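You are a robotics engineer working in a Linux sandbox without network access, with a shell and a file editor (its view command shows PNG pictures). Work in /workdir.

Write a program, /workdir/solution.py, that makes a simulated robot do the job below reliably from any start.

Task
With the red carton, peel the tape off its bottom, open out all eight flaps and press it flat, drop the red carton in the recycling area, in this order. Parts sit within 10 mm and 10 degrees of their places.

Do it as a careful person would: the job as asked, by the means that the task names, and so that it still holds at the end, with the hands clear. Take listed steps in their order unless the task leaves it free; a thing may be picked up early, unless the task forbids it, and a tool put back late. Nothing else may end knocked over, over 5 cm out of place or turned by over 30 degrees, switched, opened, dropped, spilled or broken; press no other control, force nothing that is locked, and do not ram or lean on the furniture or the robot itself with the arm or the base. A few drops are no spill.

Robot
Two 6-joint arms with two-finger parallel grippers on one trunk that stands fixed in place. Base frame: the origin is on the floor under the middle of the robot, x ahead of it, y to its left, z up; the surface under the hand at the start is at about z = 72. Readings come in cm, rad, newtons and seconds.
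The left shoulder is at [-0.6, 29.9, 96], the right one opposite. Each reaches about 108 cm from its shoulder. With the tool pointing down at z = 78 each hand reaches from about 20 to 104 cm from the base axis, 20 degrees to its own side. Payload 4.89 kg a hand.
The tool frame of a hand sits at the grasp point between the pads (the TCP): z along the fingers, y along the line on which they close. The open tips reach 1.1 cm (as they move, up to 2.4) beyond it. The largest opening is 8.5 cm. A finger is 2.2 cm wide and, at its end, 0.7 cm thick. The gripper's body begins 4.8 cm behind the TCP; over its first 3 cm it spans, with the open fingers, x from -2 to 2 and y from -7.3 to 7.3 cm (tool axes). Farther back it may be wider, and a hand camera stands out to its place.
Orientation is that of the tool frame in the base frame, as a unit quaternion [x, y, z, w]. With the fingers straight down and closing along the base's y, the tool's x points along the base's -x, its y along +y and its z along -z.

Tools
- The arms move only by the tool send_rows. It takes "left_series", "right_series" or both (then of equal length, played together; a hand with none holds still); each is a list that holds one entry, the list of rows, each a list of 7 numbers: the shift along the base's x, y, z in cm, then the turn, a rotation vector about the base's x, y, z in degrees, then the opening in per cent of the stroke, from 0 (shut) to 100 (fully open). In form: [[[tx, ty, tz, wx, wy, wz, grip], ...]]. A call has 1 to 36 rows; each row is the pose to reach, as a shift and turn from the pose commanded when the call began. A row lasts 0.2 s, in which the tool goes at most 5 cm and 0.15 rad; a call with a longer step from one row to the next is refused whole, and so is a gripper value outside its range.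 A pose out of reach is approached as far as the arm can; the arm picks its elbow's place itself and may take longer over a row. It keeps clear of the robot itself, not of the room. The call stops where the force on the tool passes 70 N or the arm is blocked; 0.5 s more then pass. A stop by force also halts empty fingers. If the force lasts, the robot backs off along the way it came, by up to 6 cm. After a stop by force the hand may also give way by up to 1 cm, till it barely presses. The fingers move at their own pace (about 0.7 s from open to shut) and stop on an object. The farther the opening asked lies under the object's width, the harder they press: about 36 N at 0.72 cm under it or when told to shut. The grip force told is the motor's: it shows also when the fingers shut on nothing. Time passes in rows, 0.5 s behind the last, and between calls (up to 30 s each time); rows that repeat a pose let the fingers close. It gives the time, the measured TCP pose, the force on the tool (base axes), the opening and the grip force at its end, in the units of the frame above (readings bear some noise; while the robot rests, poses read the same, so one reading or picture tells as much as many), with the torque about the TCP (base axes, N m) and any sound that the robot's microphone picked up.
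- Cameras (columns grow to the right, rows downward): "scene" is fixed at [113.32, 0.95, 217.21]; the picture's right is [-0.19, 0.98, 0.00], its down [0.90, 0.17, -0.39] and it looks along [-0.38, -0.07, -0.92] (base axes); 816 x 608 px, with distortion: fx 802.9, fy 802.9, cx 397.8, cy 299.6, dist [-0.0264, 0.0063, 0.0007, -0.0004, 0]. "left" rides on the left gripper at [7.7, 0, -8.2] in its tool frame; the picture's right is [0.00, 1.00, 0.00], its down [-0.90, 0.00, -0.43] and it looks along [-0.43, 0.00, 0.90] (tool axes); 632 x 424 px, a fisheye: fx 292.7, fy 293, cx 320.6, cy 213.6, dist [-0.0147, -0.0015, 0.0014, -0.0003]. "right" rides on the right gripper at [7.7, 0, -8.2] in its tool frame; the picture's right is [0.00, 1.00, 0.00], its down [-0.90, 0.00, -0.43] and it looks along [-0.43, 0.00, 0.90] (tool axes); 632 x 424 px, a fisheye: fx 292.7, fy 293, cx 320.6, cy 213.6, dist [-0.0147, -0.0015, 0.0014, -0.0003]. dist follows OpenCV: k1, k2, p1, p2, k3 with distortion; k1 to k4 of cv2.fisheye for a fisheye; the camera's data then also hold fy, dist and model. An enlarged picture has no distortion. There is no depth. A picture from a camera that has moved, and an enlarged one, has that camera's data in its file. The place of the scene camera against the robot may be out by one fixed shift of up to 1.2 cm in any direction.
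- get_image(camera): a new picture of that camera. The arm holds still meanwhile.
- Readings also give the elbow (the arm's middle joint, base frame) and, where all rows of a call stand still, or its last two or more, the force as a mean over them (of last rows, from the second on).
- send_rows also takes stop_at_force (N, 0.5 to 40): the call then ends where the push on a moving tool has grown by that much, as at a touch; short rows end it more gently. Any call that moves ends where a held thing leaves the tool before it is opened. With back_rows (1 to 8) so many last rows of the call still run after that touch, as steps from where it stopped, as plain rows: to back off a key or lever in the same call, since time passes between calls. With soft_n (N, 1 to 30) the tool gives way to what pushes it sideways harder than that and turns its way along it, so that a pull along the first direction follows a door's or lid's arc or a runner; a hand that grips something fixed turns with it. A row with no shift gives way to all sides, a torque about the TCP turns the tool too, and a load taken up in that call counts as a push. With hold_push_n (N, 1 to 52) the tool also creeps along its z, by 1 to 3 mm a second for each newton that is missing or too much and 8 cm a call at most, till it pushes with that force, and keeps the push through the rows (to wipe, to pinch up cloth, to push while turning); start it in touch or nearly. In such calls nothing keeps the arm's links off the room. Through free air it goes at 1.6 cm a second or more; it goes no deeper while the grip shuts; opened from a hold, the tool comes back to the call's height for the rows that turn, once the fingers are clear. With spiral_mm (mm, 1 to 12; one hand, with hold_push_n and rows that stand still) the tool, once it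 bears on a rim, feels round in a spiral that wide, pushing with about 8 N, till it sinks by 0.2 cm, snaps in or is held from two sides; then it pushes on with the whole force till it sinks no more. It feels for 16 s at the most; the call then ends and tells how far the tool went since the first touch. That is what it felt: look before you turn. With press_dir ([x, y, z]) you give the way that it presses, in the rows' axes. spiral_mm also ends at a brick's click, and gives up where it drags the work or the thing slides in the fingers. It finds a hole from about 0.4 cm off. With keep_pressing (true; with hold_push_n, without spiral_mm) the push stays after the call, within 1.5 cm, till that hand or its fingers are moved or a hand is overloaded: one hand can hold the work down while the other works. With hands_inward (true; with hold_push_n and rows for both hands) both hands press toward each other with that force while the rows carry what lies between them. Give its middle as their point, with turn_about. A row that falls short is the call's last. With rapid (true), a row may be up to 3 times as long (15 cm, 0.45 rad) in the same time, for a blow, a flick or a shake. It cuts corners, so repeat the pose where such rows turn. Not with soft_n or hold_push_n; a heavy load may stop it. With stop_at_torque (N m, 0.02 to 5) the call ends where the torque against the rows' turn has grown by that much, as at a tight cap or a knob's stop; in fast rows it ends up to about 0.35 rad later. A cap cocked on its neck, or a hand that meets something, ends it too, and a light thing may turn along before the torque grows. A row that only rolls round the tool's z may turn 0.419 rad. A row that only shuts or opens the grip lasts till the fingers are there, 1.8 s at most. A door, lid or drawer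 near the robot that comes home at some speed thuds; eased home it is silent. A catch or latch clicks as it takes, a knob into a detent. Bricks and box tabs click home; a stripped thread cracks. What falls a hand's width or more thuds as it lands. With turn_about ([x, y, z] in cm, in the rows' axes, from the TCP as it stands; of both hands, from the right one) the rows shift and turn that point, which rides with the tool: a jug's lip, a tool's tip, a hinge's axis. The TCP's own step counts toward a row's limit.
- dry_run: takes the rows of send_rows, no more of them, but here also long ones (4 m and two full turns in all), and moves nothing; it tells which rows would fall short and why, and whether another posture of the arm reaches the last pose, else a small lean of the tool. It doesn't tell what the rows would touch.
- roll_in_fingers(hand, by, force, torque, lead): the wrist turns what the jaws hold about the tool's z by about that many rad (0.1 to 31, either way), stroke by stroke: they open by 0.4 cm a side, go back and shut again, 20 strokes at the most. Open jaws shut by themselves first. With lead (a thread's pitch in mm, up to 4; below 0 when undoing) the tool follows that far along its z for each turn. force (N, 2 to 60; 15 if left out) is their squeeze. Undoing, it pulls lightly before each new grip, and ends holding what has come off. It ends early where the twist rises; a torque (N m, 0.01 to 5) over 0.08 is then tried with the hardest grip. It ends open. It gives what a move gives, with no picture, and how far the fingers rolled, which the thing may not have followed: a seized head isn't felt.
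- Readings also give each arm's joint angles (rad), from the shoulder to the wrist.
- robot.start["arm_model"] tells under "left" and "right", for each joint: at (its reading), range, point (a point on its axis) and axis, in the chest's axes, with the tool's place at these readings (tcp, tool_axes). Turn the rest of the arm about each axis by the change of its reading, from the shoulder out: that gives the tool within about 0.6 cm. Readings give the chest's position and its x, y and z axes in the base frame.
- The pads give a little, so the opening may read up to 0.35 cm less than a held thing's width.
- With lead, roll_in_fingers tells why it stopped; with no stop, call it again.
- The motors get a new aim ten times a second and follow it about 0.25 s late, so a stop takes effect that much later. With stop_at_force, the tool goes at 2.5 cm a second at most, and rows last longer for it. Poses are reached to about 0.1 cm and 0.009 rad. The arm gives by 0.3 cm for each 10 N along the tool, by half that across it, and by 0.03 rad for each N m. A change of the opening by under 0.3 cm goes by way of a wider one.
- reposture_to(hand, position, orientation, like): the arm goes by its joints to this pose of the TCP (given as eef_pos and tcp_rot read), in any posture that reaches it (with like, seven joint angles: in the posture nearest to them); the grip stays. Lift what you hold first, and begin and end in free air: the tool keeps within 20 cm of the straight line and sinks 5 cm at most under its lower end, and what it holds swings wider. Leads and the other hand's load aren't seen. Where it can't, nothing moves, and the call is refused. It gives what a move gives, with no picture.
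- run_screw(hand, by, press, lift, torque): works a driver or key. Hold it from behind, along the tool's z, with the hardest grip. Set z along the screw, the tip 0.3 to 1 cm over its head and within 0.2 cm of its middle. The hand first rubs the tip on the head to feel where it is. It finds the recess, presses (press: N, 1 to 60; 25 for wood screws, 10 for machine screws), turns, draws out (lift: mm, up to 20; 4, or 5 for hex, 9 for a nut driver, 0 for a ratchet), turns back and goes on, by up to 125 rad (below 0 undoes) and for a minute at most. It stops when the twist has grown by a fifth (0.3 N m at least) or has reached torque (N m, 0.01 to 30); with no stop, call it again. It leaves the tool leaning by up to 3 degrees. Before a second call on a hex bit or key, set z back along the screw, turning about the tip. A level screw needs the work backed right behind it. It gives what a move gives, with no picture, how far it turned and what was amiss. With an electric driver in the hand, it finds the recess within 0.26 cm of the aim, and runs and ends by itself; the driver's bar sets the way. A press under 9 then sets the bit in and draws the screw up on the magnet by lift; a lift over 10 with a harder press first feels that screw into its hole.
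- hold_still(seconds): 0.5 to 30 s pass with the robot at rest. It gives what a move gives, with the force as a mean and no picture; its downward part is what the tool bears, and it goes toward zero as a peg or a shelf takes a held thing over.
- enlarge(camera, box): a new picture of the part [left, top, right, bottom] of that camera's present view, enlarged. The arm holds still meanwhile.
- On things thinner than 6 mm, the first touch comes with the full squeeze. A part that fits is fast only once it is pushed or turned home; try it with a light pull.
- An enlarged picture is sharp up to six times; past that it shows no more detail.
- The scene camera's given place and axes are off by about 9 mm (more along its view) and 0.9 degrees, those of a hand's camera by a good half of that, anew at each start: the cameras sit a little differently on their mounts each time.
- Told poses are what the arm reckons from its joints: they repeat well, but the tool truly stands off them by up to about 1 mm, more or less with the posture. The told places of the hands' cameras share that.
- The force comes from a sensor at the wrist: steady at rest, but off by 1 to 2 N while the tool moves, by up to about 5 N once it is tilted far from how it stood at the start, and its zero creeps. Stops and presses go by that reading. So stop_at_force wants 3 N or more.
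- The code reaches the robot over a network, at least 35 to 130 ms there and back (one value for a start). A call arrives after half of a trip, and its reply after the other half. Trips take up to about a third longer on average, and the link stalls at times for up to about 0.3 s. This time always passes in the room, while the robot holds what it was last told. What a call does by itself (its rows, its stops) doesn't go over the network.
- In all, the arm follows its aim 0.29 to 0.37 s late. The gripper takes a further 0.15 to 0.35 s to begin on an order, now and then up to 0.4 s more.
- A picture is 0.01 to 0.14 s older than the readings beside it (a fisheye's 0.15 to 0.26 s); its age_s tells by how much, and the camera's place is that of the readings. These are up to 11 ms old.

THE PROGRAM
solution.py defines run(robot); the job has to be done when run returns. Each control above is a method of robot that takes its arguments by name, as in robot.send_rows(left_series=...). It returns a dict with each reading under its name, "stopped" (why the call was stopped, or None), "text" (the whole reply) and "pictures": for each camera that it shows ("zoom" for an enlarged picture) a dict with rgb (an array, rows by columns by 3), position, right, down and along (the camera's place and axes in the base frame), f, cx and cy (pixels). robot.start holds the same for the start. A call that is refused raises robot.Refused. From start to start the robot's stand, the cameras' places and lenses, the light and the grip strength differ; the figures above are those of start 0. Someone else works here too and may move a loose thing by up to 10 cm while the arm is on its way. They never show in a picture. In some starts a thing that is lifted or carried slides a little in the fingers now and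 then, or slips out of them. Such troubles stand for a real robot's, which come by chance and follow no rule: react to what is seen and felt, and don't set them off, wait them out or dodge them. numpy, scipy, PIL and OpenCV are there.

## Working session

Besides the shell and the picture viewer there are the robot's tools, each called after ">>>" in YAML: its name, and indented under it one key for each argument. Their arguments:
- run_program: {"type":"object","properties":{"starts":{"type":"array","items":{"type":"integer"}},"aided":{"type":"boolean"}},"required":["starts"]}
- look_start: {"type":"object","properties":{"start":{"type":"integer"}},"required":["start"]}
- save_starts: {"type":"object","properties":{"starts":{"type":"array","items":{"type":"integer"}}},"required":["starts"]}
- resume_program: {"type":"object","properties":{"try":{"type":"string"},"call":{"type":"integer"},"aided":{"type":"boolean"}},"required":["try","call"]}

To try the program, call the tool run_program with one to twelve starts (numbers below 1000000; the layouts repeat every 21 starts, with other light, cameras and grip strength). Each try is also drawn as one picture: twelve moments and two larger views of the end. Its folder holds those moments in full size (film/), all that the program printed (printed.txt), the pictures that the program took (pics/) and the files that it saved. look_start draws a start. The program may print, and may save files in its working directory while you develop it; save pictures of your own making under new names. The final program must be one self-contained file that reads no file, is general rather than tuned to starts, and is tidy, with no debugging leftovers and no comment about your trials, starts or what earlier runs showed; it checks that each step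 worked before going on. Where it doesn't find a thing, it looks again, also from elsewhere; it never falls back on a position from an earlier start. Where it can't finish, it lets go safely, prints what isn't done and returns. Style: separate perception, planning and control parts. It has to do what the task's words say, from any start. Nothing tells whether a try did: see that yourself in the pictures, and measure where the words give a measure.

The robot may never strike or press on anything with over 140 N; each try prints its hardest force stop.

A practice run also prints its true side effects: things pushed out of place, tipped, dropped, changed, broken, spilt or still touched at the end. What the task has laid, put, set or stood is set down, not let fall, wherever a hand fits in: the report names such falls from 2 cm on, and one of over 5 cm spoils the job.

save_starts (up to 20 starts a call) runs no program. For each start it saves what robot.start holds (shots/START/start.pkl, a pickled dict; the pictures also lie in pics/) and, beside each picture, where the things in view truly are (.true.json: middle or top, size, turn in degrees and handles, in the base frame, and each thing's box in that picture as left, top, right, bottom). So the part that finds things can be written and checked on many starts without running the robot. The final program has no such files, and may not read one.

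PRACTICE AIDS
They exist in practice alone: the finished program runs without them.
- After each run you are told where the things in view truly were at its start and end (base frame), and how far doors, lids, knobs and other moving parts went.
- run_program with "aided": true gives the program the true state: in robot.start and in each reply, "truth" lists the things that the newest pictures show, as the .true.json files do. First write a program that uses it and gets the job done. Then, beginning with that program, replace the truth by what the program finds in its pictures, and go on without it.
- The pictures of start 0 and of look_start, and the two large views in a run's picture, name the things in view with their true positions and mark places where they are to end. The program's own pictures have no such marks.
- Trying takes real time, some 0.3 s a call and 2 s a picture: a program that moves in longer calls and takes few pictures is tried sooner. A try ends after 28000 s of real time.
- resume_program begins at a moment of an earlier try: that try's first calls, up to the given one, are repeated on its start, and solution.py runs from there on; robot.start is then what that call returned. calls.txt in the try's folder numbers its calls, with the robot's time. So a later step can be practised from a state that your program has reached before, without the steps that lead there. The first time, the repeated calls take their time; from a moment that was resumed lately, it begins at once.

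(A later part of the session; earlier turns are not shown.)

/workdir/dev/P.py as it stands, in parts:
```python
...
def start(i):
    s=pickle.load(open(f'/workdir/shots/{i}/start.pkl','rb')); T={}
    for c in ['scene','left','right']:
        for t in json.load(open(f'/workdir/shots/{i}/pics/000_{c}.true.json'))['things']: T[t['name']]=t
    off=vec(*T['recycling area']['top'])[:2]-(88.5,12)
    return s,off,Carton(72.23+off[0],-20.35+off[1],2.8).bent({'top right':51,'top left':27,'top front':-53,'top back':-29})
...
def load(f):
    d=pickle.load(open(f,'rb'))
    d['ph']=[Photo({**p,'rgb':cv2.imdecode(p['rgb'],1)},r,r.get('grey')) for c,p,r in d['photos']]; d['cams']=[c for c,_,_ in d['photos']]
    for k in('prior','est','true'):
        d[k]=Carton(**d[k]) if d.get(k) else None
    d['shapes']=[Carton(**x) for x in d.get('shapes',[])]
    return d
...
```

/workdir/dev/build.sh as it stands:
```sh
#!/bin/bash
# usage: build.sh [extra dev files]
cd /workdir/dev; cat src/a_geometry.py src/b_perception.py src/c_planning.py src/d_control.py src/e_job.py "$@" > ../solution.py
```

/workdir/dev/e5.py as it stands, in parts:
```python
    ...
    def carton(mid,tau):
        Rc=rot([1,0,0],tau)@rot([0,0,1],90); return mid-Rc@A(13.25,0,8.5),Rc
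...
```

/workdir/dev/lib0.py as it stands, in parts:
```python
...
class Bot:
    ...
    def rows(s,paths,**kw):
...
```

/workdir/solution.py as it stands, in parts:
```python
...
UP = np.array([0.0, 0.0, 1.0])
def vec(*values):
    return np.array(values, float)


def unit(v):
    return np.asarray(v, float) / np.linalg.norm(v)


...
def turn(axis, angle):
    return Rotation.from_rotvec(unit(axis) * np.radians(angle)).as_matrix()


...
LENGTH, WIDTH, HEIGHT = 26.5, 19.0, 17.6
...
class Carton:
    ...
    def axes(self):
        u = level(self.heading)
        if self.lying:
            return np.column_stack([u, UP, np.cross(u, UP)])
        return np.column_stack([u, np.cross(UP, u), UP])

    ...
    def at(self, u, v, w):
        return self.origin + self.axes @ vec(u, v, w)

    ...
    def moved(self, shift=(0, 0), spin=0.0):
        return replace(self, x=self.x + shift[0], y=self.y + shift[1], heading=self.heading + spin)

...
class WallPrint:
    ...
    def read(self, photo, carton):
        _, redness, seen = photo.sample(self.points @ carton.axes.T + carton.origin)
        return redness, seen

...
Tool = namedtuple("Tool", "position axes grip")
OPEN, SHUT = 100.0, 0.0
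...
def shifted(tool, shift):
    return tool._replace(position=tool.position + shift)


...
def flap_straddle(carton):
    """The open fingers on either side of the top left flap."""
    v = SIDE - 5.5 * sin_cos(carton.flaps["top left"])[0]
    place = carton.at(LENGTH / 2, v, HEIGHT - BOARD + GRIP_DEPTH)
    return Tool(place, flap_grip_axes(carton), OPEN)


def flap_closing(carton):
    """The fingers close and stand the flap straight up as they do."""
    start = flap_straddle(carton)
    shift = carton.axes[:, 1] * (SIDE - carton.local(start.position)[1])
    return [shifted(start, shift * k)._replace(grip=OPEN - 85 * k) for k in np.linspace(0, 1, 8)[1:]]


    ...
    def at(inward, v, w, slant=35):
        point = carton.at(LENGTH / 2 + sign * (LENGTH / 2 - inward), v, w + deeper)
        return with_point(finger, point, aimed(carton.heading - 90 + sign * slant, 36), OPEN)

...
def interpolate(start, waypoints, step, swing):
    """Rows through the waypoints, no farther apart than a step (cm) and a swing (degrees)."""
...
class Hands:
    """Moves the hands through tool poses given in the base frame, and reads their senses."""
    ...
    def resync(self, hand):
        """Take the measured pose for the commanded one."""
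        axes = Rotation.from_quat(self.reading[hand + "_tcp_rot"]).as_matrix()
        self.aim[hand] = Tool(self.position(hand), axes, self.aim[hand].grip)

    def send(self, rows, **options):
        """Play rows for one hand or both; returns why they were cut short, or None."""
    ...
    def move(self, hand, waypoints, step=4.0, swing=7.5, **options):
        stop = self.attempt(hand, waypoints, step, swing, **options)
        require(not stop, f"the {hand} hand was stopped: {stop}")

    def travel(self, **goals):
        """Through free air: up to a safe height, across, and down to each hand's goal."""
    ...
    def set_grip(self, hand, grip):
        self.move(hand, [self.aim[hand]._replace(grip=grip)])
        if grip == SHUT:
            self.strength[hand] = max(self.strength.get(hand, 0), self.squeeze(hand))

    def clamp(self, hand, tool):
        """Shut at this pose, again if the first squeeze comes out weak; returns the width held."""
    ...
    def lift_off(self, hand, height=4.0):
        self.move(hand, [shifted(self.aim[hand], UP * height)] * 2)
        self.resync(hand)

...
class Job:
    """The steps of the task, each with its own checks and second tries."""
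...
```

>>> run_program:
  starts: [100,101,102,103,104,105,106,107]

```text
start 100: the program ran to its end; ended at 375 s after 204 calls; force stops 0; side effects: none; picture: runs/049_start100/film.png
truly, at the start (base frame, cm): red carton middle [64.0, -21.0, 80.8], turned -87.0 degrees; recycling area top [93.5, 12.0, 72.0], turned -90.0 degrees; red carton top right flap middle [77.5, -26.3, 92.4], turned to 51.2 degrees (shut 90.0, open 0.0); red carton top front flap middle [60.2, -21.2, 91.9], turned to -53.3 degrees (shut 90.0, open 0.0); green-marked carton top front flap middle [93.3, -43.9, 95.6], turned to -1.0 degrees (shut 90.0, open 0.0); red carton side panel middle [77.7, -30.0, 80.8], turned to -0.0 degrees (shut 0.0, open 88.0); red carton top left flap middle [76.9, -12.9, 93.7], turned to 27.4 degrees (shut 90.0, open 0.0); foil-lined carton top front flap middle [93.4, -60.5, 90.6], turned to -35.0 degrees (shut 90.0, open 0.0); red carton top back flap middle [92.8, -19.6, 93.3], turned to -28.7 degrees (shut 90.0, open 0.0); green-marked carton middle [93.3, -43.9, 82.2], turned -93.0 degrees; red carton bottom front flap middle [68.8, -20.8, 72.5], turned to 89.9 degrees (shut 90.0, open 0.0); red carton bottom right flap middle [77.5, -25.2, 72.2], turned to 90.2 degrees (shut 90.0, open 0.0); red carton far side panel middle [76.8, -10.7, 80.8], turned to 0.0 degrees (shut 0.0, open 88.0)
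truly, at the end (base frame, cm): red carton middle [105.9, 11.8, 72.7], turned 1.0 degrees; recycling area top [93.5, 12.0, 72.0], turned -90.0 degrees; green-marked carton top front flap middle [93.3, -43.9, 95.6], turned to -1.0 degrees (shut 90.0, open 0.0)
truly, parts that move: red carton top right flap turns from 90 (shut) to 0 (open) degrees: 51.2 at the start, -0.1 to 51.6 on the way, 1.2 at the end; red carton top front flap turns from 90 (shut) to 0 (open) degrees: -53.3 at the start, -55.2 to 0.3 on the way, -1.3 at the end; green-marked carton top front flap turns from 90 (shut) to 0 (open) degrees: -1 at the start, -1 to -1 on the way, -1 at the end; red carton side panel turns from 0 (shut) to 88 (open) degrees: -0 at the start, -1 to 88.5 on the way, 88.5 at the end; red carton top left flap turns from 90 (shut) to 0 (open) degrees: 27.4 at the start, -90 to 27.4 on the way, 0.1 at the end; foil-lined carton top front flap turns from 90 (shut) to 0 (open) degrees: -35 at the start, -35 to -35 on the way, -35 at the end; red carton top back flap turns from 90 (shut) to 0 (open) degrees: -28.7 at the start, -29.8 to -0 on the way, -0 at the end; red carton bottom front flap turns from 90 (shut) to 0 (open) degrees: 89.9 at the start, -5.4 to 91.6 on the way, -0.2 at the end
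The red carton lies flat in the recycling area.

start 101: the program ran to its end; ended at 384 s after 204 calls; force stops 0; side effects: none; picture: runs/049_start101/film.png
truly, at the start (base frame, cm): red carton middle [64.0, -21.0, 80.8], turned -87.0 degrees; recycling area top [93.5, 12.0, 72.0], turned -90.0 degrees; red carton top front flap middle [60.2, -21.2, 91.9], turned to -53.3 degrees (shut 90.0, open 0.0); red carton top right flap middle [77.5, -26.3, 92.4], turned to 51.2 degrees (shut 90.0, open 0.0); red carton top left flap middle [76.9, -12.9, 93.7], turned to 27.4 degrees (shut 90.0, open 0.0); red carton side panel middle [77.7, -30.0, 80.8], turned to -0.0 degrees (shut 0.0, open 88.0)
truly, at the end (base frame, cm): red carton middle [105.0, 11.0, 72.7], turned 0.0 degrees; recycling area top [93.5, 12.0, 72.0], turned -90.0 degrees; green-marked carton top front flap middle [93.2, -44.0, 95.6], turned to -1.0 degrees (shut 90.0, open 0.0)
truly, parts that move: red carton top front flap turns from 90 (shut) to 0 (open) degrees: -53.3 at the start, -54.9 to 0.3 on the way, -2.2 at the end; red carton top right flap turns from 90 (shut) to 0 (open) degrees: 51.2 at the start, -0.1 to 51.4 on the way, 1.9 at the end; red carton top left flap turns from 90 (shut) to 0 (open) degrees: 27.4 at the start, -89.7 to 27.4 on the way, 0.1 at the end; red carton side panel turns from 0 (shut) to 88 (open) degrees: -0 at the start, -0.6 to 88.5 on the way, 88.5 at the end; red carton top back flap turns from 90 (shut) to 0 (open) degrees: -28.7 at the start, -29.3 to -0 on the way, -0 at the end; green-marked carton top front flap turns from 90 (shut) to 0 (open) degrees: -1 at the start, -1 to -1 on the way, -1 at the end; red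 carton far side panel turns from 0 (shut) to 88 (open) degrees: 0 at the start, -0.6 to 88.5 on the way, 88.5 at the end; red carton bottom front flap turns from 90 (shut) to 0 (open) degrees: 89.9 at the start, -5.5 to 93.2 on the way, -0 at the end
The red carton lies flat in the recycling area.

start 102: the program ran to its end; ended at 397 s after 204 calls; force stops 0; side effects: none; picture: runs/049_start102/film.png
truly, at the start (base frame, cm): red carton middle [64.0, -21.0, 80.8], turned -87.0 degrees; recycling area top [93.5, 12.0, 72.0], turned -90.0 degrees; red carton top front flap middle [60.2, -21.2, 91.9], turned to -53.3 degrees (shut 90.0, open 0.0); red carton top right flap middle [77.5, -26.3, 92.4], turned to 51.2 degrees (shut 90.0, open 0.0); red carton top left flap middle [76.9, -12.9, 93.7], turned to 27.4 degrees (shut 90.0, open 0.0); red carton side panel middle [77.7, -30.0, 80.8], turned to -0.0 degrees (shut 0.0, open 88.0); green-marked carton top front flap middle [93.3, -43.9, 95.6], turned to -1.0 degrees (shut 90.0, open 0.0)
truly, at the end (base frame, cm): red carton middle [106.2, 12.3, 72.7], turned 0.0 degrees; recycling area top [93.5, 12.0, 72.0], turned -90.0 degrees; green-marked carton top front flap middle [93.3, -43.9, 95.6], turned to -1.0 degrees (shut 90.0, open 0.0)
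truly, parts that move: red carton top front flap turns from 90 (shut) to 0 (open) degrees: -53.3 at the start, -55.6 to 0.3 on the way, -1.8 at the end; red carton top right flap turns from 90 (shut) to 0 (open) degrees: 51.2 at the start, -0.1 to 51.8 on the way, 1.6 at the end; red carton top left flap turns from 90 (shut) to 0 (open) degrees: 27.4 at the start, -90.5 to 27.4 on the way, 0.1 at the end; red carton side panel turns from 0 (shut) to 88 (open) degrees: -0 at the start, -0.9 to 88.5 on the way, 88.5 at the end; green-marked carton top front flap turns from 90 (shut) to 0 (open) degrees: -1 at the start, -1 to -1 on the way, -1 at the end; red carton top back flap turns from 90 (shut) to 0 (open) degrees: -28.7 at the start, -30.2 to 0.1 on the way, -0 at the end; red carton far side panel turns from 0 (shut) to 88 (open) degrees: 0 at the start, -0.9 to 88.5 on the way, 88.5 at the end; red carton bottom front flap turns from 90 (shut) to 0 (open) degrees: 89.9 at the start, -5.4 to 92.3 on the way, 0 at the end
The red carton lies flat in the recycling area.

start 103: the program ran to its end; ended at 375 s after 204 calls; force stops 0; side effects: none; picture: runs/049_start103/film.png
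truly, at the start (base frame, cm): red carton middle [64.0, -21.0, 80.8], turned -87.0 degrees; recycling area top [93.5, 12.0, 72.0], turned -90.0 degrees; red carton top front flap middle [60.2, -21.2, 91.9], turned to -53.3 degrees (shut 90.0, open 0.0); red carton top left flap middle [76.9, -12.9, 93.7], turned to 27.4 degrees (shut 90.0, open 0.0); red carton top right flap middle [77.5, -26.3, 92.4], turned to 51.2 degrees (shut 90.0, open 0.0); red carton far side panel middle [76.8, -10.7, 80.8], turned to 0.0 degrees (shut 0.0, open 88.0); red carton side panel middle [77.7, -30.0, 80.8], turned to -0.0 degrees (shut 0.0, open 88.0); green-marked carton top front flap middle [93.3, -43.9, 95.6], turned to -1.0 degrees (shut 90.0, open 0.0)
truly, at the end (base frame, cm): red carton middle [106.2, 11.5, 72.7], turned -1.0 degrees; recycling area top [93.5, 12.0, 72.0], turned -90.0 degrees; green-marked carton top front flap middle [93.3, -43.9, 95.6], turned to -1.0 degrees (shut 90.0, open 0.0)
truly, parts that move: red carton top front flap turns from 90 (shut) to 0 (open) degrees: -53.3 at the start, -54.3 to 0.3 on the way, -1.9 at the end; red carton top left flap turns from 90 (shut) to 0 (open) degrees: 27.4 at the start, -90.2 to 27.4 on the way, 0.1 at the end; red carton top right flap turns from 90 (shut) to 0 (open) degrees: 51.2 at the start, -0.1 to 51.4 on the way, 1.6 at the end; red carton far side panel turns from 0 (shut) to 88 (open) degrees: 0 at the start, -0.9 to 88.5 on the way, 88.5 at the end; red carton side panel turns from 0 (shut) to 88 (open) degrees: -0 at the start, -0.9 to 88.5 on the way, 88.5 at the end; green-marked carton top front flap turns from 90 (shut) to 0 (open) degrees: -1 at the start, -1 to -1 on the way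, -1 at the end; red carton top back flap turns from 90 (shut) to 0 (open) degrees: -28.7 at the start, -29.3 to -0 on the way, -0 at the end; red carton bottom front flap turns from 90 (shut) to 0 (open) degrees: 89.9 at the start, -5.5 to 93.3 on the way, -0 at the end
The red carton lies flat in the recycling area.

start 104: the program ran to its end; ended at 372 s after 204 calls; force stops 0; side effects: none; picture: runs/049_start104/film.png
truly, at the start (base frame, cm): red carton middle [64.0, -21.0, 80.8], turned -87.0 degrees; recycling area top [93.5, 12.0, 72.0], turned -90.0 degrees; red carton top front flap middle [60.2, -21.2, 91.9], turned to -53.3 degrees (shut 90.0, open 0.0); red carton top right flap middle [77.5, -26.3, 92.4], turned to 51.2 degrees (shut 90.0, open 0.0); red carton side panel middle [77.7, -30.0, 80.8], turned to -0.0 degrees (shut 0.0, open 88.0); green-marked carton top front flap middle [93.2, -44.0, 95.6], turned to -1.0 degrees (shut 90.0, open 0.0); red carton top left flap middle [76.9, -12.9, 93.7], turned to 27.4 degrees (shut 90.0, open 0.0); red carton top back flap middle [92.7, -19.7, 93.3], turned to -28.7 degrees (shut 90.0, open 0.0); green-marked carton middle [93.3, -44.0, 82.2], turned -94.0 degrees; red carton bottom front flap middle [68.8, -20.8, 72.5], turned to 89.9 degrees (shut 90.0, open 0.0); foil-lined carton top front flap middle [93.3, -60.5, 90.6], turned to -35.0 degrees (shut 90.0, open 0.0); red carton bottom right flap middle [77.5, -25.3, 72.2], turned to 90.2 degrees (shut 90.0, open 0.0); red carton far side panel middle [76.8, -10.8, 80.8], turned to 0.0 degrees (shut 0.0, open 88.0); red carton tape length middle [77.2, -20.4, 72.0], turned to 0.4 degrees (shut 0.0, open 165.0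); red carton end panel middle [90.5, -19.7, 80.7], turned to 0.0 degrees (shut 0.0, open 88.0)
truly, at the end (base frame, cm): red carton middle [106.1, 12.2, 72.7], turned 0.0 degrees; recycling area top [93.5, 12.0, 72.0], turned -90.0 degrees; green-marked carton top front flap middle [93.2, -44.0, 95.6], turned to -1.0 degrees (shut 90.0, open 0.0)
truly, parts that move: red carton top front flap turns from 90 (shut) to 0 (open) degrees: -53.3 at the start, -55.2 to 0.3 on the way, -1.7 at the end; red carton top right flap turns from 90 (shut) to 0 (open) degrees: 51.2 at the start, -0.1 to 52 on the way, 1.4 at the end; red carton side panel turns from 0 (shut) to 88 (open) degrees: -0 at the start, -0.9 to 88.5 on the way, 88.5 at the end; green-marked carton top front flap turns from 90 (shut) to 0 (open) degrees: -1 at the start, -1 to -1 on the way, -1 at the end; red carton top left flap turns from 90 (shut) to 0 (open) degrees: 27.4 at the start, -89.6 to 27.4 on the way, 0.1 at the end; red carton top back flap turns from 90 (shut) to 0 (open) degrees: -28.7 at the start, -29.9 to -0 on the way, -0 at the end; red carton bottom front flap turns from 90 (shut) to 0 (open) degrees: 89.9 at the start, -5.3 to 92.2 on the way, 0 at the end; foil-lined carton top front flap turns from 90 (shut) to 0 (open) degrees: -35 at the start, -35 to -35 on the way, -35 at the end
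The red carton lies flat in the recycling area.

start 105: the program ran to its end; ended at 393 s after 204 calls; force stops 0; side effects: none; picture: runs/049_start105/film.png
truly, at the start (base frame, cm): red carton middle [59.0, -21.0, 80.8], turned -87.0 degrees; recycling area top [88.5, 12.0, 72.0], turned -90.0 degrees; red carton top front flap middle [55.2, -21.2, 91.9], turned to -53.3 degrees (shut 90.0, open 0.0); red carton top right flap middle [72.5, -26.3, 92.4], turned to 51.2 degrees (shut 90.0, open 0.0); red carton top left flap middle [71.9, -12.9, 93.7], turned to 27.4 degrees (shut 90.0, open 0.0); red carton side panel middle [72.7, -30.0, 80.8], turned to -0.0 degrees (shut 0.0, open 88.0); green-marked carton top front flap middle [88.2, -44.0, 95.6], turned to -1.0 degrees (shut 90.0, open 0.0); red carton top back flap middle [87.7, -19.7, 93.3], turned to -28.7 degrees (shut 90.0, open 0.0); red carton tape length middle [60.7, -20.9, 72.0], turned to -0.1 degrees (shut 0.0, open 165.0); red carton bottom front flap middle [63.8, -20.8, 72.5], turned to 89.9 degrees (shut 90.0, open 0.0); red carton far side panel middle [71.8, -10.7, 80.8], turned to 0.0 degrees (shut 0.0, open 88.0); red carton bottom right flap middle [72.5, -25.3, 72.2], turned to 90.2 degrees (shut 90.0, open 0.0)
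truly, at the end (base frame, cm): red carton middle [101.5, 11.8, 72.7], turned 0.0 degrees; recycling area top [88.5, 12.0, 72.0], turned -90.0 degrees; green-marked carton top front flap middle [88.2, -44.0, 95.6], turned to -1.0 degrees (shut 90.0, open 0.0)
truly, parts that move: red carton top front flap turns from 90 (shut) to 0 (open) degrees: -53.3 at the start, -55.6 to 0.3 on the way, -1.6 at the end; red carton top right flap turns from 90 (shut) to 0 (open) degrees: 51.2 at the start, -0.1 to 51.4 on the way, 1.4 at the end; red carton top left flap turns from 90 (shut) to 0 (open) degrees: 27.4 at the start, -90.1 to 27.4 on the way, 0.1 at the end; red carton side panel turns from 0 (shut) to 88 (open) degrees: -0 at the start, -0.9 to 88.5 on the way, 88.5 at the end; green-marked carton top front flap turns from 90 (shut) to 0 (open) degrees: -1 at the start, -1 to -1 on the way, -1 at the end; red carton top back flap turns from 90 (shut) to 0 (open) degrees: -28.7 at the start, -29.4 to -0 on the way, -0 at the end; red carton tape length turns from 0 (shut) to 165 (open) degrees: -0.1 at the start, -0.1 to 162.6 on the way, 162.6 at the end; red carton bottom front flap turns from 90 (shut) to 0 (open) degrees: 89.9 at the start, -5.4 to 91.4 on the way, -0.1 at the end
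The red carton lies flat in the recycling area.

start 106: the program ran to its end; ended at 383 s after 204 calls; force stops 0; side effects: none; picture: runs/049_start106/film.png
truly, at the start (base frame, cm): red carton middle [54.0, -11.0, 80.8], turned -87.0 degrees; recycling area top [83.5, 22.0, 72.0], turned -90.0 degrees; red carton top front flap middle [50.2, -11.2, 91.9], turned to -53.3 degrees (shut 90.0, open 0.0); red carton top left flap middle [66.9, -2.9, 93.7], turned to 27.4 degrees (shut 90.0, open 0.0); red carton top right flap middle [67.5, -16.3, 92.4], turned to 51.2 degrees (shut 90.0, open 0.0); red carton far side panel middle [66.8, -0.7, 80.8], turned to 0.0 degrees (shut 0.0, open 88.0); green-marked carton top front flap middle [83.2, -33.9, 95.6], turned to -1.0 degrees (shut 90.0, open 0.0); red carton side panel middle [67.7, -20.0, 80.8], turned to -0.0 degrees (shut 0.0, open 88.0); red carton top back flap middle [82.8, -9.7, 93.3], turned to -28.7 degrees (shut 90.0, open 0.0)
truly, at the end (base frame, cm): red carton middle [96.6, 22.1, 72.7], turned 0.0 degrees; recycling area top [83.5, 22.0, 72.0], turned -90.0 degrees; green-marked carton top front flap middle [83.2, -33.9, 95.6], turned to -1.0 degrees (shut 90.0, open 0.0)
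truly, parts that move: red carton top front flap turns from 90 (shut) to 0 (open) degrees: -53.3 at the start, -54.8 to 0.3 on the way, -1.3 at the end; red carton top left flap turns from 90 (shut) to 0 (open) degrees: 27.4 at the start, -90.8 to 27.4 on the way, 0.1 at the end; red carton top right flap turns from 90 (shut) to 0 (open) degrees: 51.2 at the start, -0.1 to 51.6 on the way, 1.2 at the end; red carton far side panel turns from 0 (shut) to 88 (open) degrees: 0 at the start, -0.7 to 88.5 on the way, 88.5 at the end; green-marked carton top front flap turns from 90 (shut) to 0 (open) degrees: -1 at the start, -1 to -1 on the way, -1 at the end; red carton side panel turns from 0 (shut) to 88 (open) degrees: -0 at the start, -0.7 to 88.5 on the way, 88.5 at the end; red carton top back flap turns from 90 (shut) to 0 (open) degrees: -28.7 at the start, -29.4 to -0 on the way, -0 at the end; foil-lined carton top front flap turns from 90 (shut) to 0 (open) degrees: -35 at the start, -35 to -35 on the way, -35 at the end
The red carton lies flat in the recycling area.

start 107: the program ran to its end; ended at 376 s after 204 calls; force stops 0; side effects: none; picture: runs/049_start107/film.png
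truly, at the start (base frame, cm): red carton middle [64.0, -21.0, 80.8], turned -87.0 degrees; recycling area top [93.5, 12.0, 72.0], turned -90.0 degrees; red carton top front flap middle [60.2, -21.2, 91.9], turned to -53.3 degrees (shut 90.0, open 0.0); red carton top right flap middle [77.5, -26.3, 92.4], turned to 51.2 degrees (shut 90.0, open 0.0); red carton top left flap middle [76.9, -12.9, 93.7], turned to 27.4 degrees (shut 90.0, open 0.0); green-marked carton top front flap middle [93.3, -43.9, 95.6], turned to -1.0 degrees (shut 90.0, open 0.0); red carton side panel middle [77.7, -30.0, 80.8], turned to -0.0 degrees (shut 0.0, open 88.0); red carton far side panel middle [76.8, -10.7, 80.8], turned to 0.0 degrees (shut 0.0, open 88.0); foil-lined carton top front flap middle [93.4, -60.5, 90.6], turned to -35.0 degrees (shut 90.0, open 0.0)
truly, at the end (base frame, cm): red carton middle [106.1, 11.6, 72.7], turned 0.0 degrees; recycling area top [93.5, 12.0, 72.0], turned -90.0 degrees; green-marked carton top front flap middle [93.3, -43.9, 95.6], turned to -1.0 degrees (shut 90.0, open 0.0)
truly, parts that move: red carton top front flap turns from 90 (shut) to 0 (open) degrees: -53.3 at the start, -55.7 to 0.3 on the way, -1.8 at the end; red carton top right flap turns from 90 (shut) to 0 (open) degrees: 51.2 at the start, -0.1 to 51.9 on the way, 1.6 at the end; red carton top left flap turns from 90 (shut) to 0 (open) degrees: 27.4 at the start, -89.9 to 27.4 on the way, 0.1 at the end; green-marked carton top front flap turns from 90 (shut) to 0 (open) degrees: -1 at the start, -1 to -1 on the way, -1 at the end; red carton side panel turns from 0 (shut) to 88 (open) degrees: -0 at the start, -0.7 to 88.5 on the way, 88.5 at the end; red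 carton far side panel turns from 0 (shut) to 88 (open) degrees: 0 at the start, -0.7 to 88.5 on the way, 88.5 at the end; foil-lined carton top front flap turns from 90 (shut) to 0 (open) degrees: -35 at the start, -35 to -35 on the way, -35 at the end; red carton top back flap turns from 90 (shut) to 0 (open) degrees: -28.7 at the start, -30 to -0 on the way, -0 at the end
The red carton lies flat in the recycling area.
```

```bash
cd /workdir; ls runs | tail -10; wc -l solution.py dev/src/*.py; cd dev; for s in 100 101 102 103 104 105 106 107; do echo "== $s: $(grep -c . ../runs/049_start$s/log.txt) lines; fits $(grep -o 'fit[01]\.[0-9]*' ../runs/049_start$s/log.txt | sort | head -2 | tr '\n' ' '); flaps $(grep -o 'flap bottom [a-z]* [-0-9.]*' ../runs/049_start$s/log.txt | awk '{print $4}' | tr '\n' ' ')"; grep -E 'STOP|SOUND|SHORT|Setback' ../runs/049_start$s/log.txt | grep -v 'square_up/feel\|put_tape_aside' | cut -c1-200; done
```

```text
048_start26
048_start27
049_start100
049_start101
049_start102
049_start103
049_start104
049_start105
049_start106
049_start107
  1462 solution.py
   161 dev/src/a_geometry.py
   296 dev/src/b_perception.py
   346 dev/src/c_planning.py
   152 dev/src/d_control.py
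   370 dev/src/e_job.py
  2787 total
== 100: 186 lines; fits fit0.61 fit0.91 ; flaps -0.79 0.78 -0.72 0.96 -0.80 0.96 -0.63 0.99 
== 101: 186 lines; fits fit0.54 fit0.87 ; flaps -0.90 0.71 -0.90 0.75 -0.70 0.90 -0.95 0.99 
== 102: 186 lines; fits fit0.47 fit0.89 ; flaps -0.92 0.76 -0.92 0.83 -0.72 0.91 -0.90 0.99 
== 103: 186 lines; fits fit0.42 fit0.88 ; flaps -0.85 0.61 -0.64 0.70 -0.63 0.79 -0.89 0.83 
== 104: 186 lines; fits fit0.54 fit0.89 ; flaps -0.81 0.76 -0.77 0.85 -0.81 0.97 -0.76 0.94 
== 105: 186 lines; fits fit0.38 fit0.87 ; flaps -0.90 0.77 -0.85 0.92 -0.83 0.94 -0.90 0.93 
== 106: 186 lines; fits fit0.43 fit0.87 ; flaps -0.89 0.79 -0.86 0.75 -0.66 0.94 -0.94 0.94 
== 107: 186 lines; fits fit0.56 fit0.89 ; flaps -0.89 0.67 -0.74 0.82 -0.69 0.94 -0.81 0.97 
```

View /workdir/runs/049_start105/film.png

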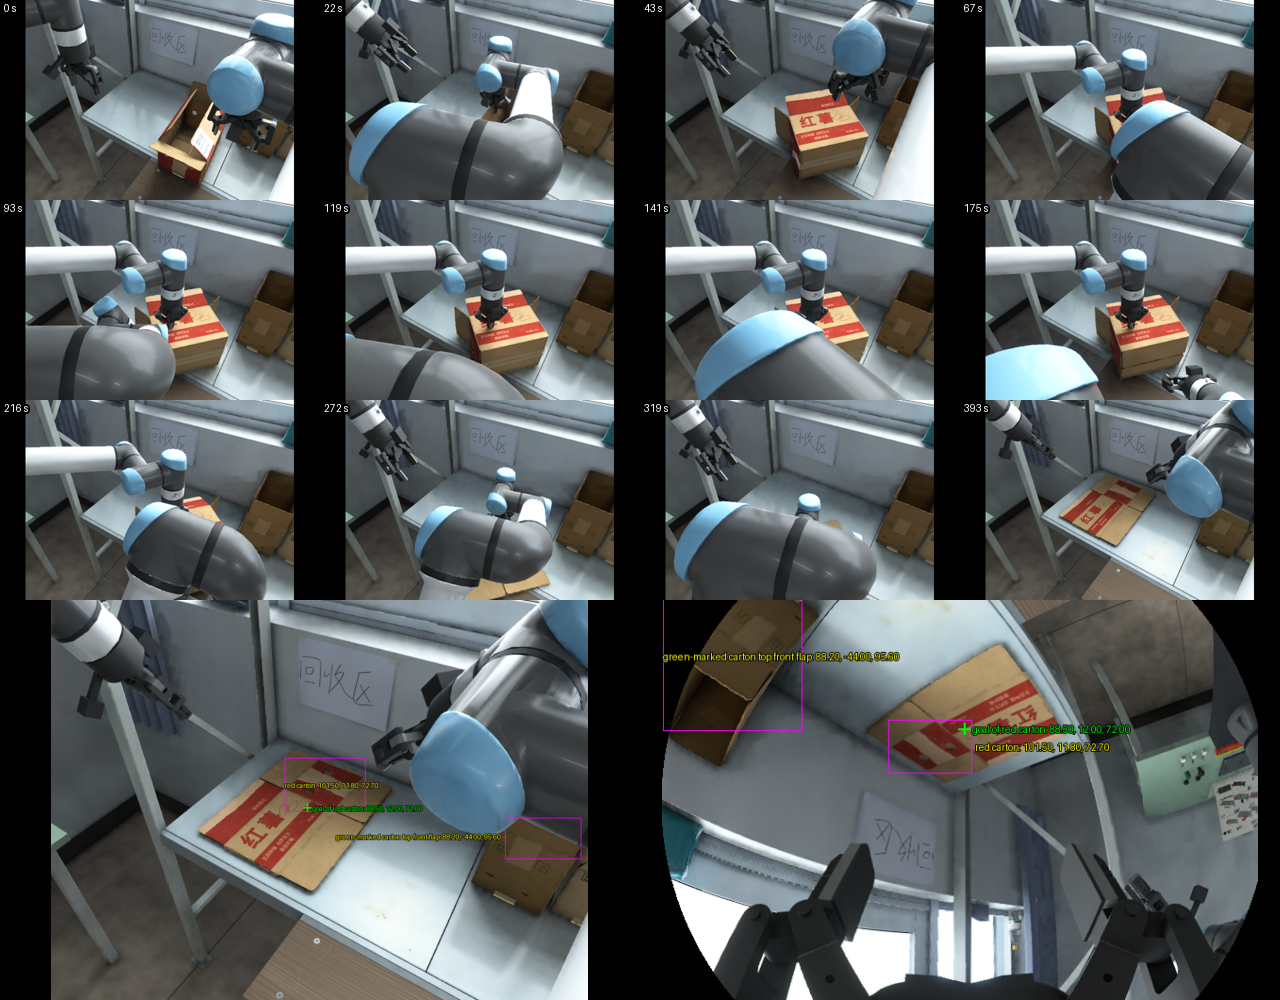

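```bash
cd /workdir; ls -ld --time-style=full-iso runs/048* runs/049* | cut -c30-; cp solution.py dev/solution_049_logged.py; cd dev; mkdir -p src_049; cp src/*.py src_049/; sed -n 1,75p ../runs/049_start105/log.txt | cut -c1-150; head -30 ../runs/049_start105/calls.txt | cut -c1-120
```

```text
 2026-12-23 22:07:00.579196747 +0000 runs/048_start25
 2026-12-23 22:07:33.891197965 +0000 runs/048_start26
 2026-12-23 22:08:21.719199713 +0000 runs/048_start27
 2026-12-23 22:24:31.219235147 +0000 runs/049_start100
 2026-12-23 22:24:41.851235536 +0000 runs/049_start101
 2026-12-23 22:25:56.955238281 +0000 runs/049_start102
 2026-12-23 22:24:37.739235386 +0000 runs/049_start103
 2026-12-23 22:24:51.811235900 +0000 runs/049_start104
 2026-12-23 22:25:17.043236822 +0000 runs/049_start105
 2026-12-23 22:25:00.127236204 +0000 runs/049_start106
 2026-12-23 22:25:12.979236674 +0000 runs/049_start107
1 t2 survey/travel l[ 57.73  21.04 107.8 ] F[0.3 0.6 1.4] w8.51 g0 r[ 49.94 -34.99 114.97] F[0.8 0.7 0.3] w0.00 g24   
## table [59.62 39.38 72.  ] None
3 t3 survey r[ 49.94 -34.99 114.97] F[0.5 0.7 0.4] w0.00 g24   
7 t7 peel_tape/secure/locate/travel l[ 52.32   9.61 120.33] F[ 0.8  1.9 -0.1] w8.51 g0 r[ 63.23 -30.83 117.77] F[-1.3  0.9  0.4] w8.48 g0   
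## see02 peel_tape/secure/locate 1.6s fit0.38 est (72.14,-20.24,2.7)U sh0 Tf-57 Tr48 Tb-18 Tl30
10 t11 peel_tape/secure/tip_over/travel r[ 71.82 -13.29 104.71] F[-0.1  0.8  0.7] w8.48 g0   
## see03 peel_tape/secure/tip_over/still_there 0.2s fit0.87 est (72.26,-20.24,1.8)U sh0 
13 t16 peel_tape/secure/tip_over/feel r[ 71.83 -13.31  94.68] F[0.6 0.6 0.8] w8.48 g0   
## see04 peel_tape/secure/tip_over/still_there 0.1s fit0.92 est (72.14,-20.06,2.7)U sh0 
15 t19 peel_tape/secure/tip_over r[ 71.7  -10.62  95.03] F[ 1.6 -0.4  6.5] w1.29 g1   
16 t22 peel_tape/secure/tip_over/clamp r[ 71.71 -10.62  94.72] F[0.1 0.2 0.3] w0.26 g34   
17 t25 peel_tape/secure/tip_over r[ 71.78 -12.25 105.43] F[-0.1  0.4 -2. ] w0.26 g34   
18 t33 peel_tape/secure/tip_over r[ 63.11 -24.55 105.41] F[-0.2  0.7 -1.9] w0.26 g34   
19 t36 peel_tape/secure/tip_over r[ 74.92 -11.88  96.83] F[0.6 0.9 0.5] w0.26 g34   
20 t38 peel_tape/secure/tip_over r[ 74.91 -11.88  96.85] F[-0.2  1.4  0.8] w8.51 g0   
21 t39 peel_tape/secure/tip_over r[ 74.87 -11.88 104.81] F[0.1 0.4 0.3] w8.51 g0   
22 t43 peel_tape/secure/locate/travel l[ 51.86   9.67 118.95] F[0.5 1.2 0.1] w8.51 g0 r[ 60.64 -26.74 117.42] F[-0.9  0.6  0.2] w8.51 g0   
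## see05 peel_tape/secure/locate 0.3s fit0.91 est (68.60,-18.43,136.6)L sh0 Tf-54 Tr-42 Tb-32 Tl-18
25 t48 peel_tape/secure/hold_down/travel l[ 64.53 -12.89 100.93] F[-0.1  0.5  0.8] w0.00 g31 r[ 51.37 -33.01 123.91] F[-1.3  0.6  0.3] w8.51 g0   
## see06 peel_tape/secure/hold_down/still_there 0.2s fit0.95 est (68.66,-18.43,136.3)L sh0 
28 t49 peel_tape/secure/hold_down/land l[ 64.53 -12.88  97.97] F[-0.2  0.   0.5] w0.00 g31   
29 t51 peel_tape/secure/hold_down/land/feel l[ 64.53 -12.89  94.27] F[ 0.  -0.1  0.3] w0.00 g31   
30 t54 peel_tape/secure/hold_down/land/push l[ 64.54 -12.89  94.03] F[-6.5  5.2 47.2] w0.00 g29   
31 t59 peel_tape/square_up/travel r[ 66.13 -37.07  83.41] F[-3.5  1.4  0.1] w0.00 g29   
32 t60 peel_tape/square_up r[ 66.96 -36.17  79.42] F[-3.5  1.8  0.7] w0.00 g29   
33 t67 peel_tape/square_up/feel r[ 69.32 -33.63  79.43] F[-4.5  1.4  0. ] w0.00 g29 STOP stopped in row 32 (right hand): the force on the tool changed
34 t68 peel_tape/square_up r[ 67.28 -35.81  79.43] F[-3.   1.8  0.2] w0.00 g29   
35 t70 peel_tape/square_up r[ 50.84 -20.92  79.38] F[-3.   1.9  0.3] w0.00 g29   
36 t77 peel_tape/square_up/feel r[ 53.06 -18.46  79.37] F[-4.4  1.   0.8] w0.00 g29 STOP stopped in row 31 (right hand): the force on the tool changed
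37 t78 peel_tape/square_up r[ 51.11 -20.58  79.35] F[-3.3  2.2  0.3] w0.00 g29   
38 t80 peel_tape/square_up r[50.76 -8.37 92.39] F[-2.3  1.5 -0.3] w0.00 g29   
39 t81 peel_tape/square_up r[51.65 -9.22 88.43] F[-2.6  1.9  0.3] w0.00 g29   
40 t88 peel_tape/square_up/feel r[ 53.96 -11.29  88.41] F[-4.7  2.9  0.5] w0.00 g29 STOP stopped in row 29 (right hand): the force on the tool changed
41 t89 peel_tape/square_up r[51.78 -9.28 88.4 ] F[-1.9  1.6 -0.1] w0.00 g29   
43 t92 peel_tape/pinch_tab r[52.8  -6.   82.06] F[0.5 1.7 0.3] w3.80 g0   
44 t93 peel_tape/pinch_tab r[55.69 -8.64 82.01] F[0.4 1.8 0. ] w3.80 g0   
45 t100 peel_tape/pinch_tab r[55.31 -9.79 82.05] F[-0.3  1.7 -0.1] w0.79 g0   
46 t102 peel_tape/pinch_tab/clamp r[55.24 -9.95 82.06] F[-2.6  2.3  0. ] w0.03 g30   
## follow 0.14s like 0.999 (69.22,-18.18,137.0)L sh0 -> (69.22,-18.18,137.0)L sh0 true None
48 t104 peel_tape/peel_corner/pull_tape r[ 53.94 -11.58  82.09] F[-5.6  3.2  0.4] w0.03 g30   
49 t106 peel_tape/peel_corner/pull_tape r[ 53.86 -11.61  82.09] F[ 0.4 -4.3  1.3] w0.03 g30   
50 t107 peel_tape/peel_corner/pull_tape r[ 53.81 -11.66  82.09] F[  7.6 -10.3   1.4] w0.03 g31   
51 t108 peel_tape/peel_corner/pull_tape r[ 53.33 -11.47  82.06] F[ 3.8 -8.2  0.1] w0.03 g31   
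52 t109 peel_tape/peel_corner/pull_tape r[ 52.91 -11.4   82.08] F[ 4.6 -7.3  0.4] w0.03 g30   
53 t110 peel_tape/peel_corner/pull_tape r[ 52.23 -11.37  82.05] F[ 5.8 -5.   0. ] w0.03 g30   
54 t112 peel_tape/peel_corner/pull_tape r[ 51.48 -11.46  82.06] F[ 6.9 -4.4 -0.1] w0.03 g30   
55 t113 peel_tape/peel_corner/pull_tape r[ 50.77 -11.68  82.05] F[ 7.8 -1.3  0.5] w0.03 g30   
56 t115 peel_tape/peel_corner/pull_tape r[ 49.91 -11.77  82.07] F[8.5 1.8 0.1] w0.03 g30   
57 t116 peel_tape/peel_corner/pull_tape r[ 49.22 -11.96  82.03] F[8.  3.8 0.4] w0.03 g31   
58 t117 peel_tape/peel_corner/pull_tape r[ 48.52 -12.32  82.07] F[ 6.6  6.7 -0.4] w0.03 g30   
59 t119 peel_tape/peel_corner/pull_tape r[ 47.75 -12.77  82.06] F[5.  7.2 0.3] w0.03 g31   
60 t120 peel_tape/peel_corner/pull_tape r[ 47.11 -13.36  82.05] F[ 4.7  7.  -0.2] w0.03 g30   
61 t122 peel_tape/peel_corner/pull_tape r[ 46.64 -14.05  82.07] F[1.7 7.3 0.2] w0.03 g31   
62 t123 peel_tape/peel_corner/pull_tape r[ 46.28 -14.93  82.08] F[-0.4  7.1  0.4] w0.03 g31   
63 t124 peel_tape/peel_corner/pull_tape r[ 46.1  -15.81  82.06] F[ 2.3  4.8 -0.1] w0.03 g30   
64 t126 peel_tape/peel_corner/pull_tape r[ 46.1  -16.74  82.05] F[0.3 3.4 0.1] w0.03 g31   
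65 t127 peel_tape/peel_corner/pull_tape r[ 46.26 -17.66  82.04] F[ 1.7  3.  -0.2] w0.03 g30   
66 t128 peel_tape/peel_corner/pull_tape r[ 46.57 -18.47  82.04] F[2.3 3.5 0. ] w0.03 g30   
67 t130 peel_tape/peel_corner/pull_tape r[ 47.04 -19.23  82.02] F[1.5 4.8 0. ] w0.03 g31   
68 t131 peel_tape/peel_corner/pull_tape r[ 47.59 -19.85  82.04] F[0.4 5.2 0.3] w0.03 g30   
69 t132 peel_tape/peel_corner/pull_tape r[ 48.32 -20.38  82.06] F[-0.3  6.2 -0.2] w0.03 g31   
70 t135 peel_tape/peel_bottom/pull_tape r[ 49.35 -24.82  82.06] F[-2.  12.7  0. ] w0.03 g30   
71 t138 peel_tape/peel_bottom/pull_tape r[ 50.66 -29.71  82.06] F[-0.1 13.7  0.2] w0.03 g31   
72 t141 peel_tape/peel_bottom/pull_tape r[ 52.2  -34.78  82.06] F[ 0.6 13.6  0.2] w0.03 g30   
73 t143 peel_tape/peel_bottom/pull_tape r[ 53.52 -39.69  82.  ] F[ 1.2 13.7  0.2] w0.03 g31   
74 t146 peel_tape/peel_bottom/pull_tape r[ 54.55 -44.46  82.08] F[ 0.5 13.6 -0.2] w0.03 g31   
75 t149 peel_tape/peel_bottom/pull_tape r[ 55.66 -49.36  82.01] F[ 0.3 14.3  0.3] w0.03 g30   
76 t152 peel_tape/peel_bottom/pull_tape r[ 56.68 -54.4   82.05] F[-0.3  8.1  0.3] w0.03 g30   
77 t154 peel_tape/peel_bottom/pull_tape r[ 57.79 -59.01  82.08] F[ 1.  14.2  0.1] w0.03 g30   
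78 t157 peel_tape/peel_bottom/pull_tape r[ 58.77 -64.26  82.06] F[-2.5  1.4  0. ] w0.03 g31   
79 t160 peel_tape/peel_bottom/pull_tape r[ 59.88 -69.02  82.04] F[-2.8  1.8  0.4] w0.03 g30   
80 t163 peel_tape/peel_bottom/put_tape_aside r[ 49.13 -92.05  75.8 ] F[-2.2  1.2  0.1] w0.03 g30   
81 t165 peel_tape/peel_bottom/put_tape_aside r[ 49.13 -92.08  74.69] F[-2.8  0.8  1.4] w0.03 g30 STOP stopped in row 8 (right hand): the force on the 
82 t166 peel_tape/peel_bottom/put_tape_aside r[ 49.16 -91.97  74.66] F[-2.5  1.5  0.4] w3.80 g0   
83 t168 peel_tape/peel_bottom/put_tape_aside r[ 49.13 -92.05  86.75] F[-3.   2.  -0.1] w3.80 g0   
1 2.1 s send_rows
2 2.3 s get_image
3 3.3 s send_rows
4 3.4 s get_image
5 3.6 s get_image
6 3.8 s get_image
7 6.8 s send_rows
8 7.0 s get_image
9 7.2 s get_image
10 11.2 s send_rows
11 11.4 s get_image
12 11.6 s get_image
13 16.5 s send_rows
14 16.6 s get_image
15 18.9 s send_rows
16 21.8 s send_rows
17 24.6 s send_rows
18 32.6 s send_rows
19 36.1 s send_rows
20 37.9 s send_rows
21 39.3 s send_rows
22 43.2 s send_rows
23 43.4 s get_image
24 43.5 s get_image
25 47.6 s send_rows
26 47.7 s get_image
27 47.9 s get_image
28 49.0 s send_rows
29 51.4 s send_rows
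30 54.1 s send_rows
```

```bash
cd /workdir; ls shots | tr '\n' ' '; python3 - <<'EOF'
import pickle,glob
for s in range(0,14):
    try: d=pickle.load(open(f'/workdir/shots/{s}/start.pkl','rb')); print(s,d['left_eef_pos'],d['right_eef_pos'])
    except Exception as e: print(s,e)
EOF
```

```text
0 1 10 11 12 13 14 15 16 17 18 19 2 20 21 22 23 24 25 26 27 28 29 3 30 31 32 33 34 35 36 37 38 39 4 5 6 7 8 9 0 [47.26, 4.2, 117.58] [57.13, -47.13, 113.49]
1 [51.3, 22.55, 112.65] [51.21, -22.74, 116.71]
2 [47.15, 5.14, 115.99] [56.33, -45.26, 117.44]
3 [47.21, 4.33, 112.25] [49.18, -37.7, 108.17]
4 [46.25, 10.73, 116.6] [50.1, -32.36, 118.94]
5 [54.6, 12.85, 108.38] [62.04, -44.33, 114.48]
6 [46.85, 7.12, 112.55] [57.39, -35.97, 110.31]
7 [54.33, 13.78, 114.06] [59.98, -30.93, 115.16]
8 [54.41, 13.37, 114.79] [53.33, -32.4, 109.95]
9 [46.71, 8.33, 114.77] [48.29, -28.49, 117.98]
10 [53.0, 18.19, 117.02] [57.8, -34.02, 108.07]
11 [47.03, 6.54, 115.77] [50.69, -30.95, 111.41]
12 [46.0, 11.63, 116.74] [55.21, -46.97, 111.98]
13 [53.42, 16.93, 113.26] [52.05, -20.82, 112.54]
```

```bash
cd /workdir/dev; cat > trouble.py <<'EOF'


# ---------------- throwaway: self-made troubles, one for each practice start
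_KEYS = {s: tuple(v) for s, v in __KEYS__.items()}
_PLAN = __PLAN__
_T = {'case': None, 'fired': False, 'n': {}}


def _count(k):
    _T['n'][k] = _T['n'].get(k, 0) + 1; return _T['n'][k]


def _fire():
    _T['fired'] = True; print('## TROUBLE', _T['case'])


_attempt0 = Hands.attempt
def _attempt(s, hand, waypoints, *a, **k):
    caller = [x.name for x in traceback.extract_stack()]; case = _T['case']
    if not _T['fired'] and case:
        if case[0] == 'drop' and caller[-2] == '<genexpr>' and 'tip_over' in caller and _count('tip') == case[1]:
            _attempt0(s, hand, waypoints[:case[2]], *a, **k); _fire()
            s.set_grip(hand, 25); s.robot.hold_still(seconds=1.0); s.set_grip(hand, SHUT); s.resync(hand)
            return 'the held thing left the tool'
        if case[0] == 'tape' and caller[-2] == 'pull_tape' and caller[-3] == case[1] and _count('tape') == case[2]:
            _fire(); t = s.aim[hand]; out = t.position - _T['job'].carton.at(LENGTH - (3 * case[2] - 3 if case[1] == 'peel_bottom' else 0), 0, 0); out[2] = 0
            _attempt0(s, hand, [t._replace(grip=12)] * 4 + [shifted(t, 3.5 * unit(out))._replace(grip=12)], 0.6)
            _attempt0(s, hand, [s.aim[hand]._replace(grip=SHUT)] * 5)
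            return 'the held thing left the tool'
        if case[0] == 'carry' and caller[-2] == 'take_across' and _count('carry') == 2:
            t, g = s.aim[hand], waypoints[0]; rows = interpolate(t, [g], 1.5, 3.0)
            s.send({hand: rows[:max(1, int(len(rows) * case[1]))]}); _fire(); t = s.aim[hand]
            _attempt0(s, hand, [t._replace(grip=15)] * 4 + [shifted(t, -5 * t.axes[:, 2])._replace(grip=15)], 1.0)
            _attempt0(s, hand, [s.aim[hand]._replace(grip=SHUT)] * 5)
            return 'the held thing left the tool'
    return _attempt0(s, hand, waypoints, *a, **k)
Hands.attempt = _attempt


def _shove(job, shift, spin):
    h, c = job.hands, job.carton; back = dict(h.aim); _fire()
    if c.lying:
        Job.slide0(job, 'right', c.moved(shift, spin)); job.carton = c
    else:
        grip = flap_straddle(c); h.travel(right=shifted(grip, -10 * grip.axes[:, 2])); h.move('right', [grip], 1.0)
        cl = flap_closing(c); h.move('right', cl); h.clamp('right', cl[-1]); t = h.aim['right']; R = turn(UP, spin)
        h.move('right', [Tool(c.middle + vec(*shift, 0) + R @ (t.position - c.middle), R @ t.axes, SHUT)], 0.7, 2.0)
        h.set_grip('right', OPEN); h.lift_off('right', 10)
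    h.travel(**back)


Job.slide0 = Job.slide
_locate0 = Job.locate
def _locate(s, *a, **k):
    c = _locate0(s, *a, **k); case = _T['case']; _T['job'] = s
    if not _T['fired'] and case and case[0] == 'shove' and case[1] in [x.name for x in traceback.extract_stack()] and _count('shove') == case[2]:
        _shove(s, case[3], case[4])
    return c
Job.locate = _locate

_run1 = run
def run(robot):
    p = vec(*robot.start['left_eef_pos'])
    st = min(_KEYS, key=lambda s: np.linalg.norm(p - _KEYS[s])); _T['case'] = _PLAN.get(st); print('case', _T['case'])
    _run1(robot)
EOF
cat > mkt.py <<'EOF'
import pickle,sys,subprocess
def mk(plan):
    keys={s:list(pickle.load(open(f'/workdir/shots/{s}/start.pkl','rb'))['left_eef_pos']) for s in plan}
    open('/workdir/dev/trouble_b.py','w').write(open('/workdir/dev/trouble.py').read().replace('__KEYS__',repr(keys)).replace('__PLAN__',repr(plan)))
    subprocess.run(['./build.sh','aid.py','trouble_b.py'],cwd='/workdir/dev')
EOF
python3 - <<'EOF'
from mkt import mk
mk({0:('drop',1,10), 1:('drop',2,18), 2:('drop',2,36), 3:('tape','peel_bottom',3), 4:('tape','peel_bottom',7), 5:('tape','peel_corner',13),
    6:('carry',0.1), 7:('carry',0.55), 8:('shove','secure',1,(-3,9),15), 9:('shove','secure',2,(6,7),-12), 10:('shove','press_flat',1,(7,-6),10), 11:('shove','put_away',2,(8,5),-10)})
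EOF
python3 -c "import ast;ast.parse(open('/workdir/solution.py').read())"
```

```text
(no output)
```

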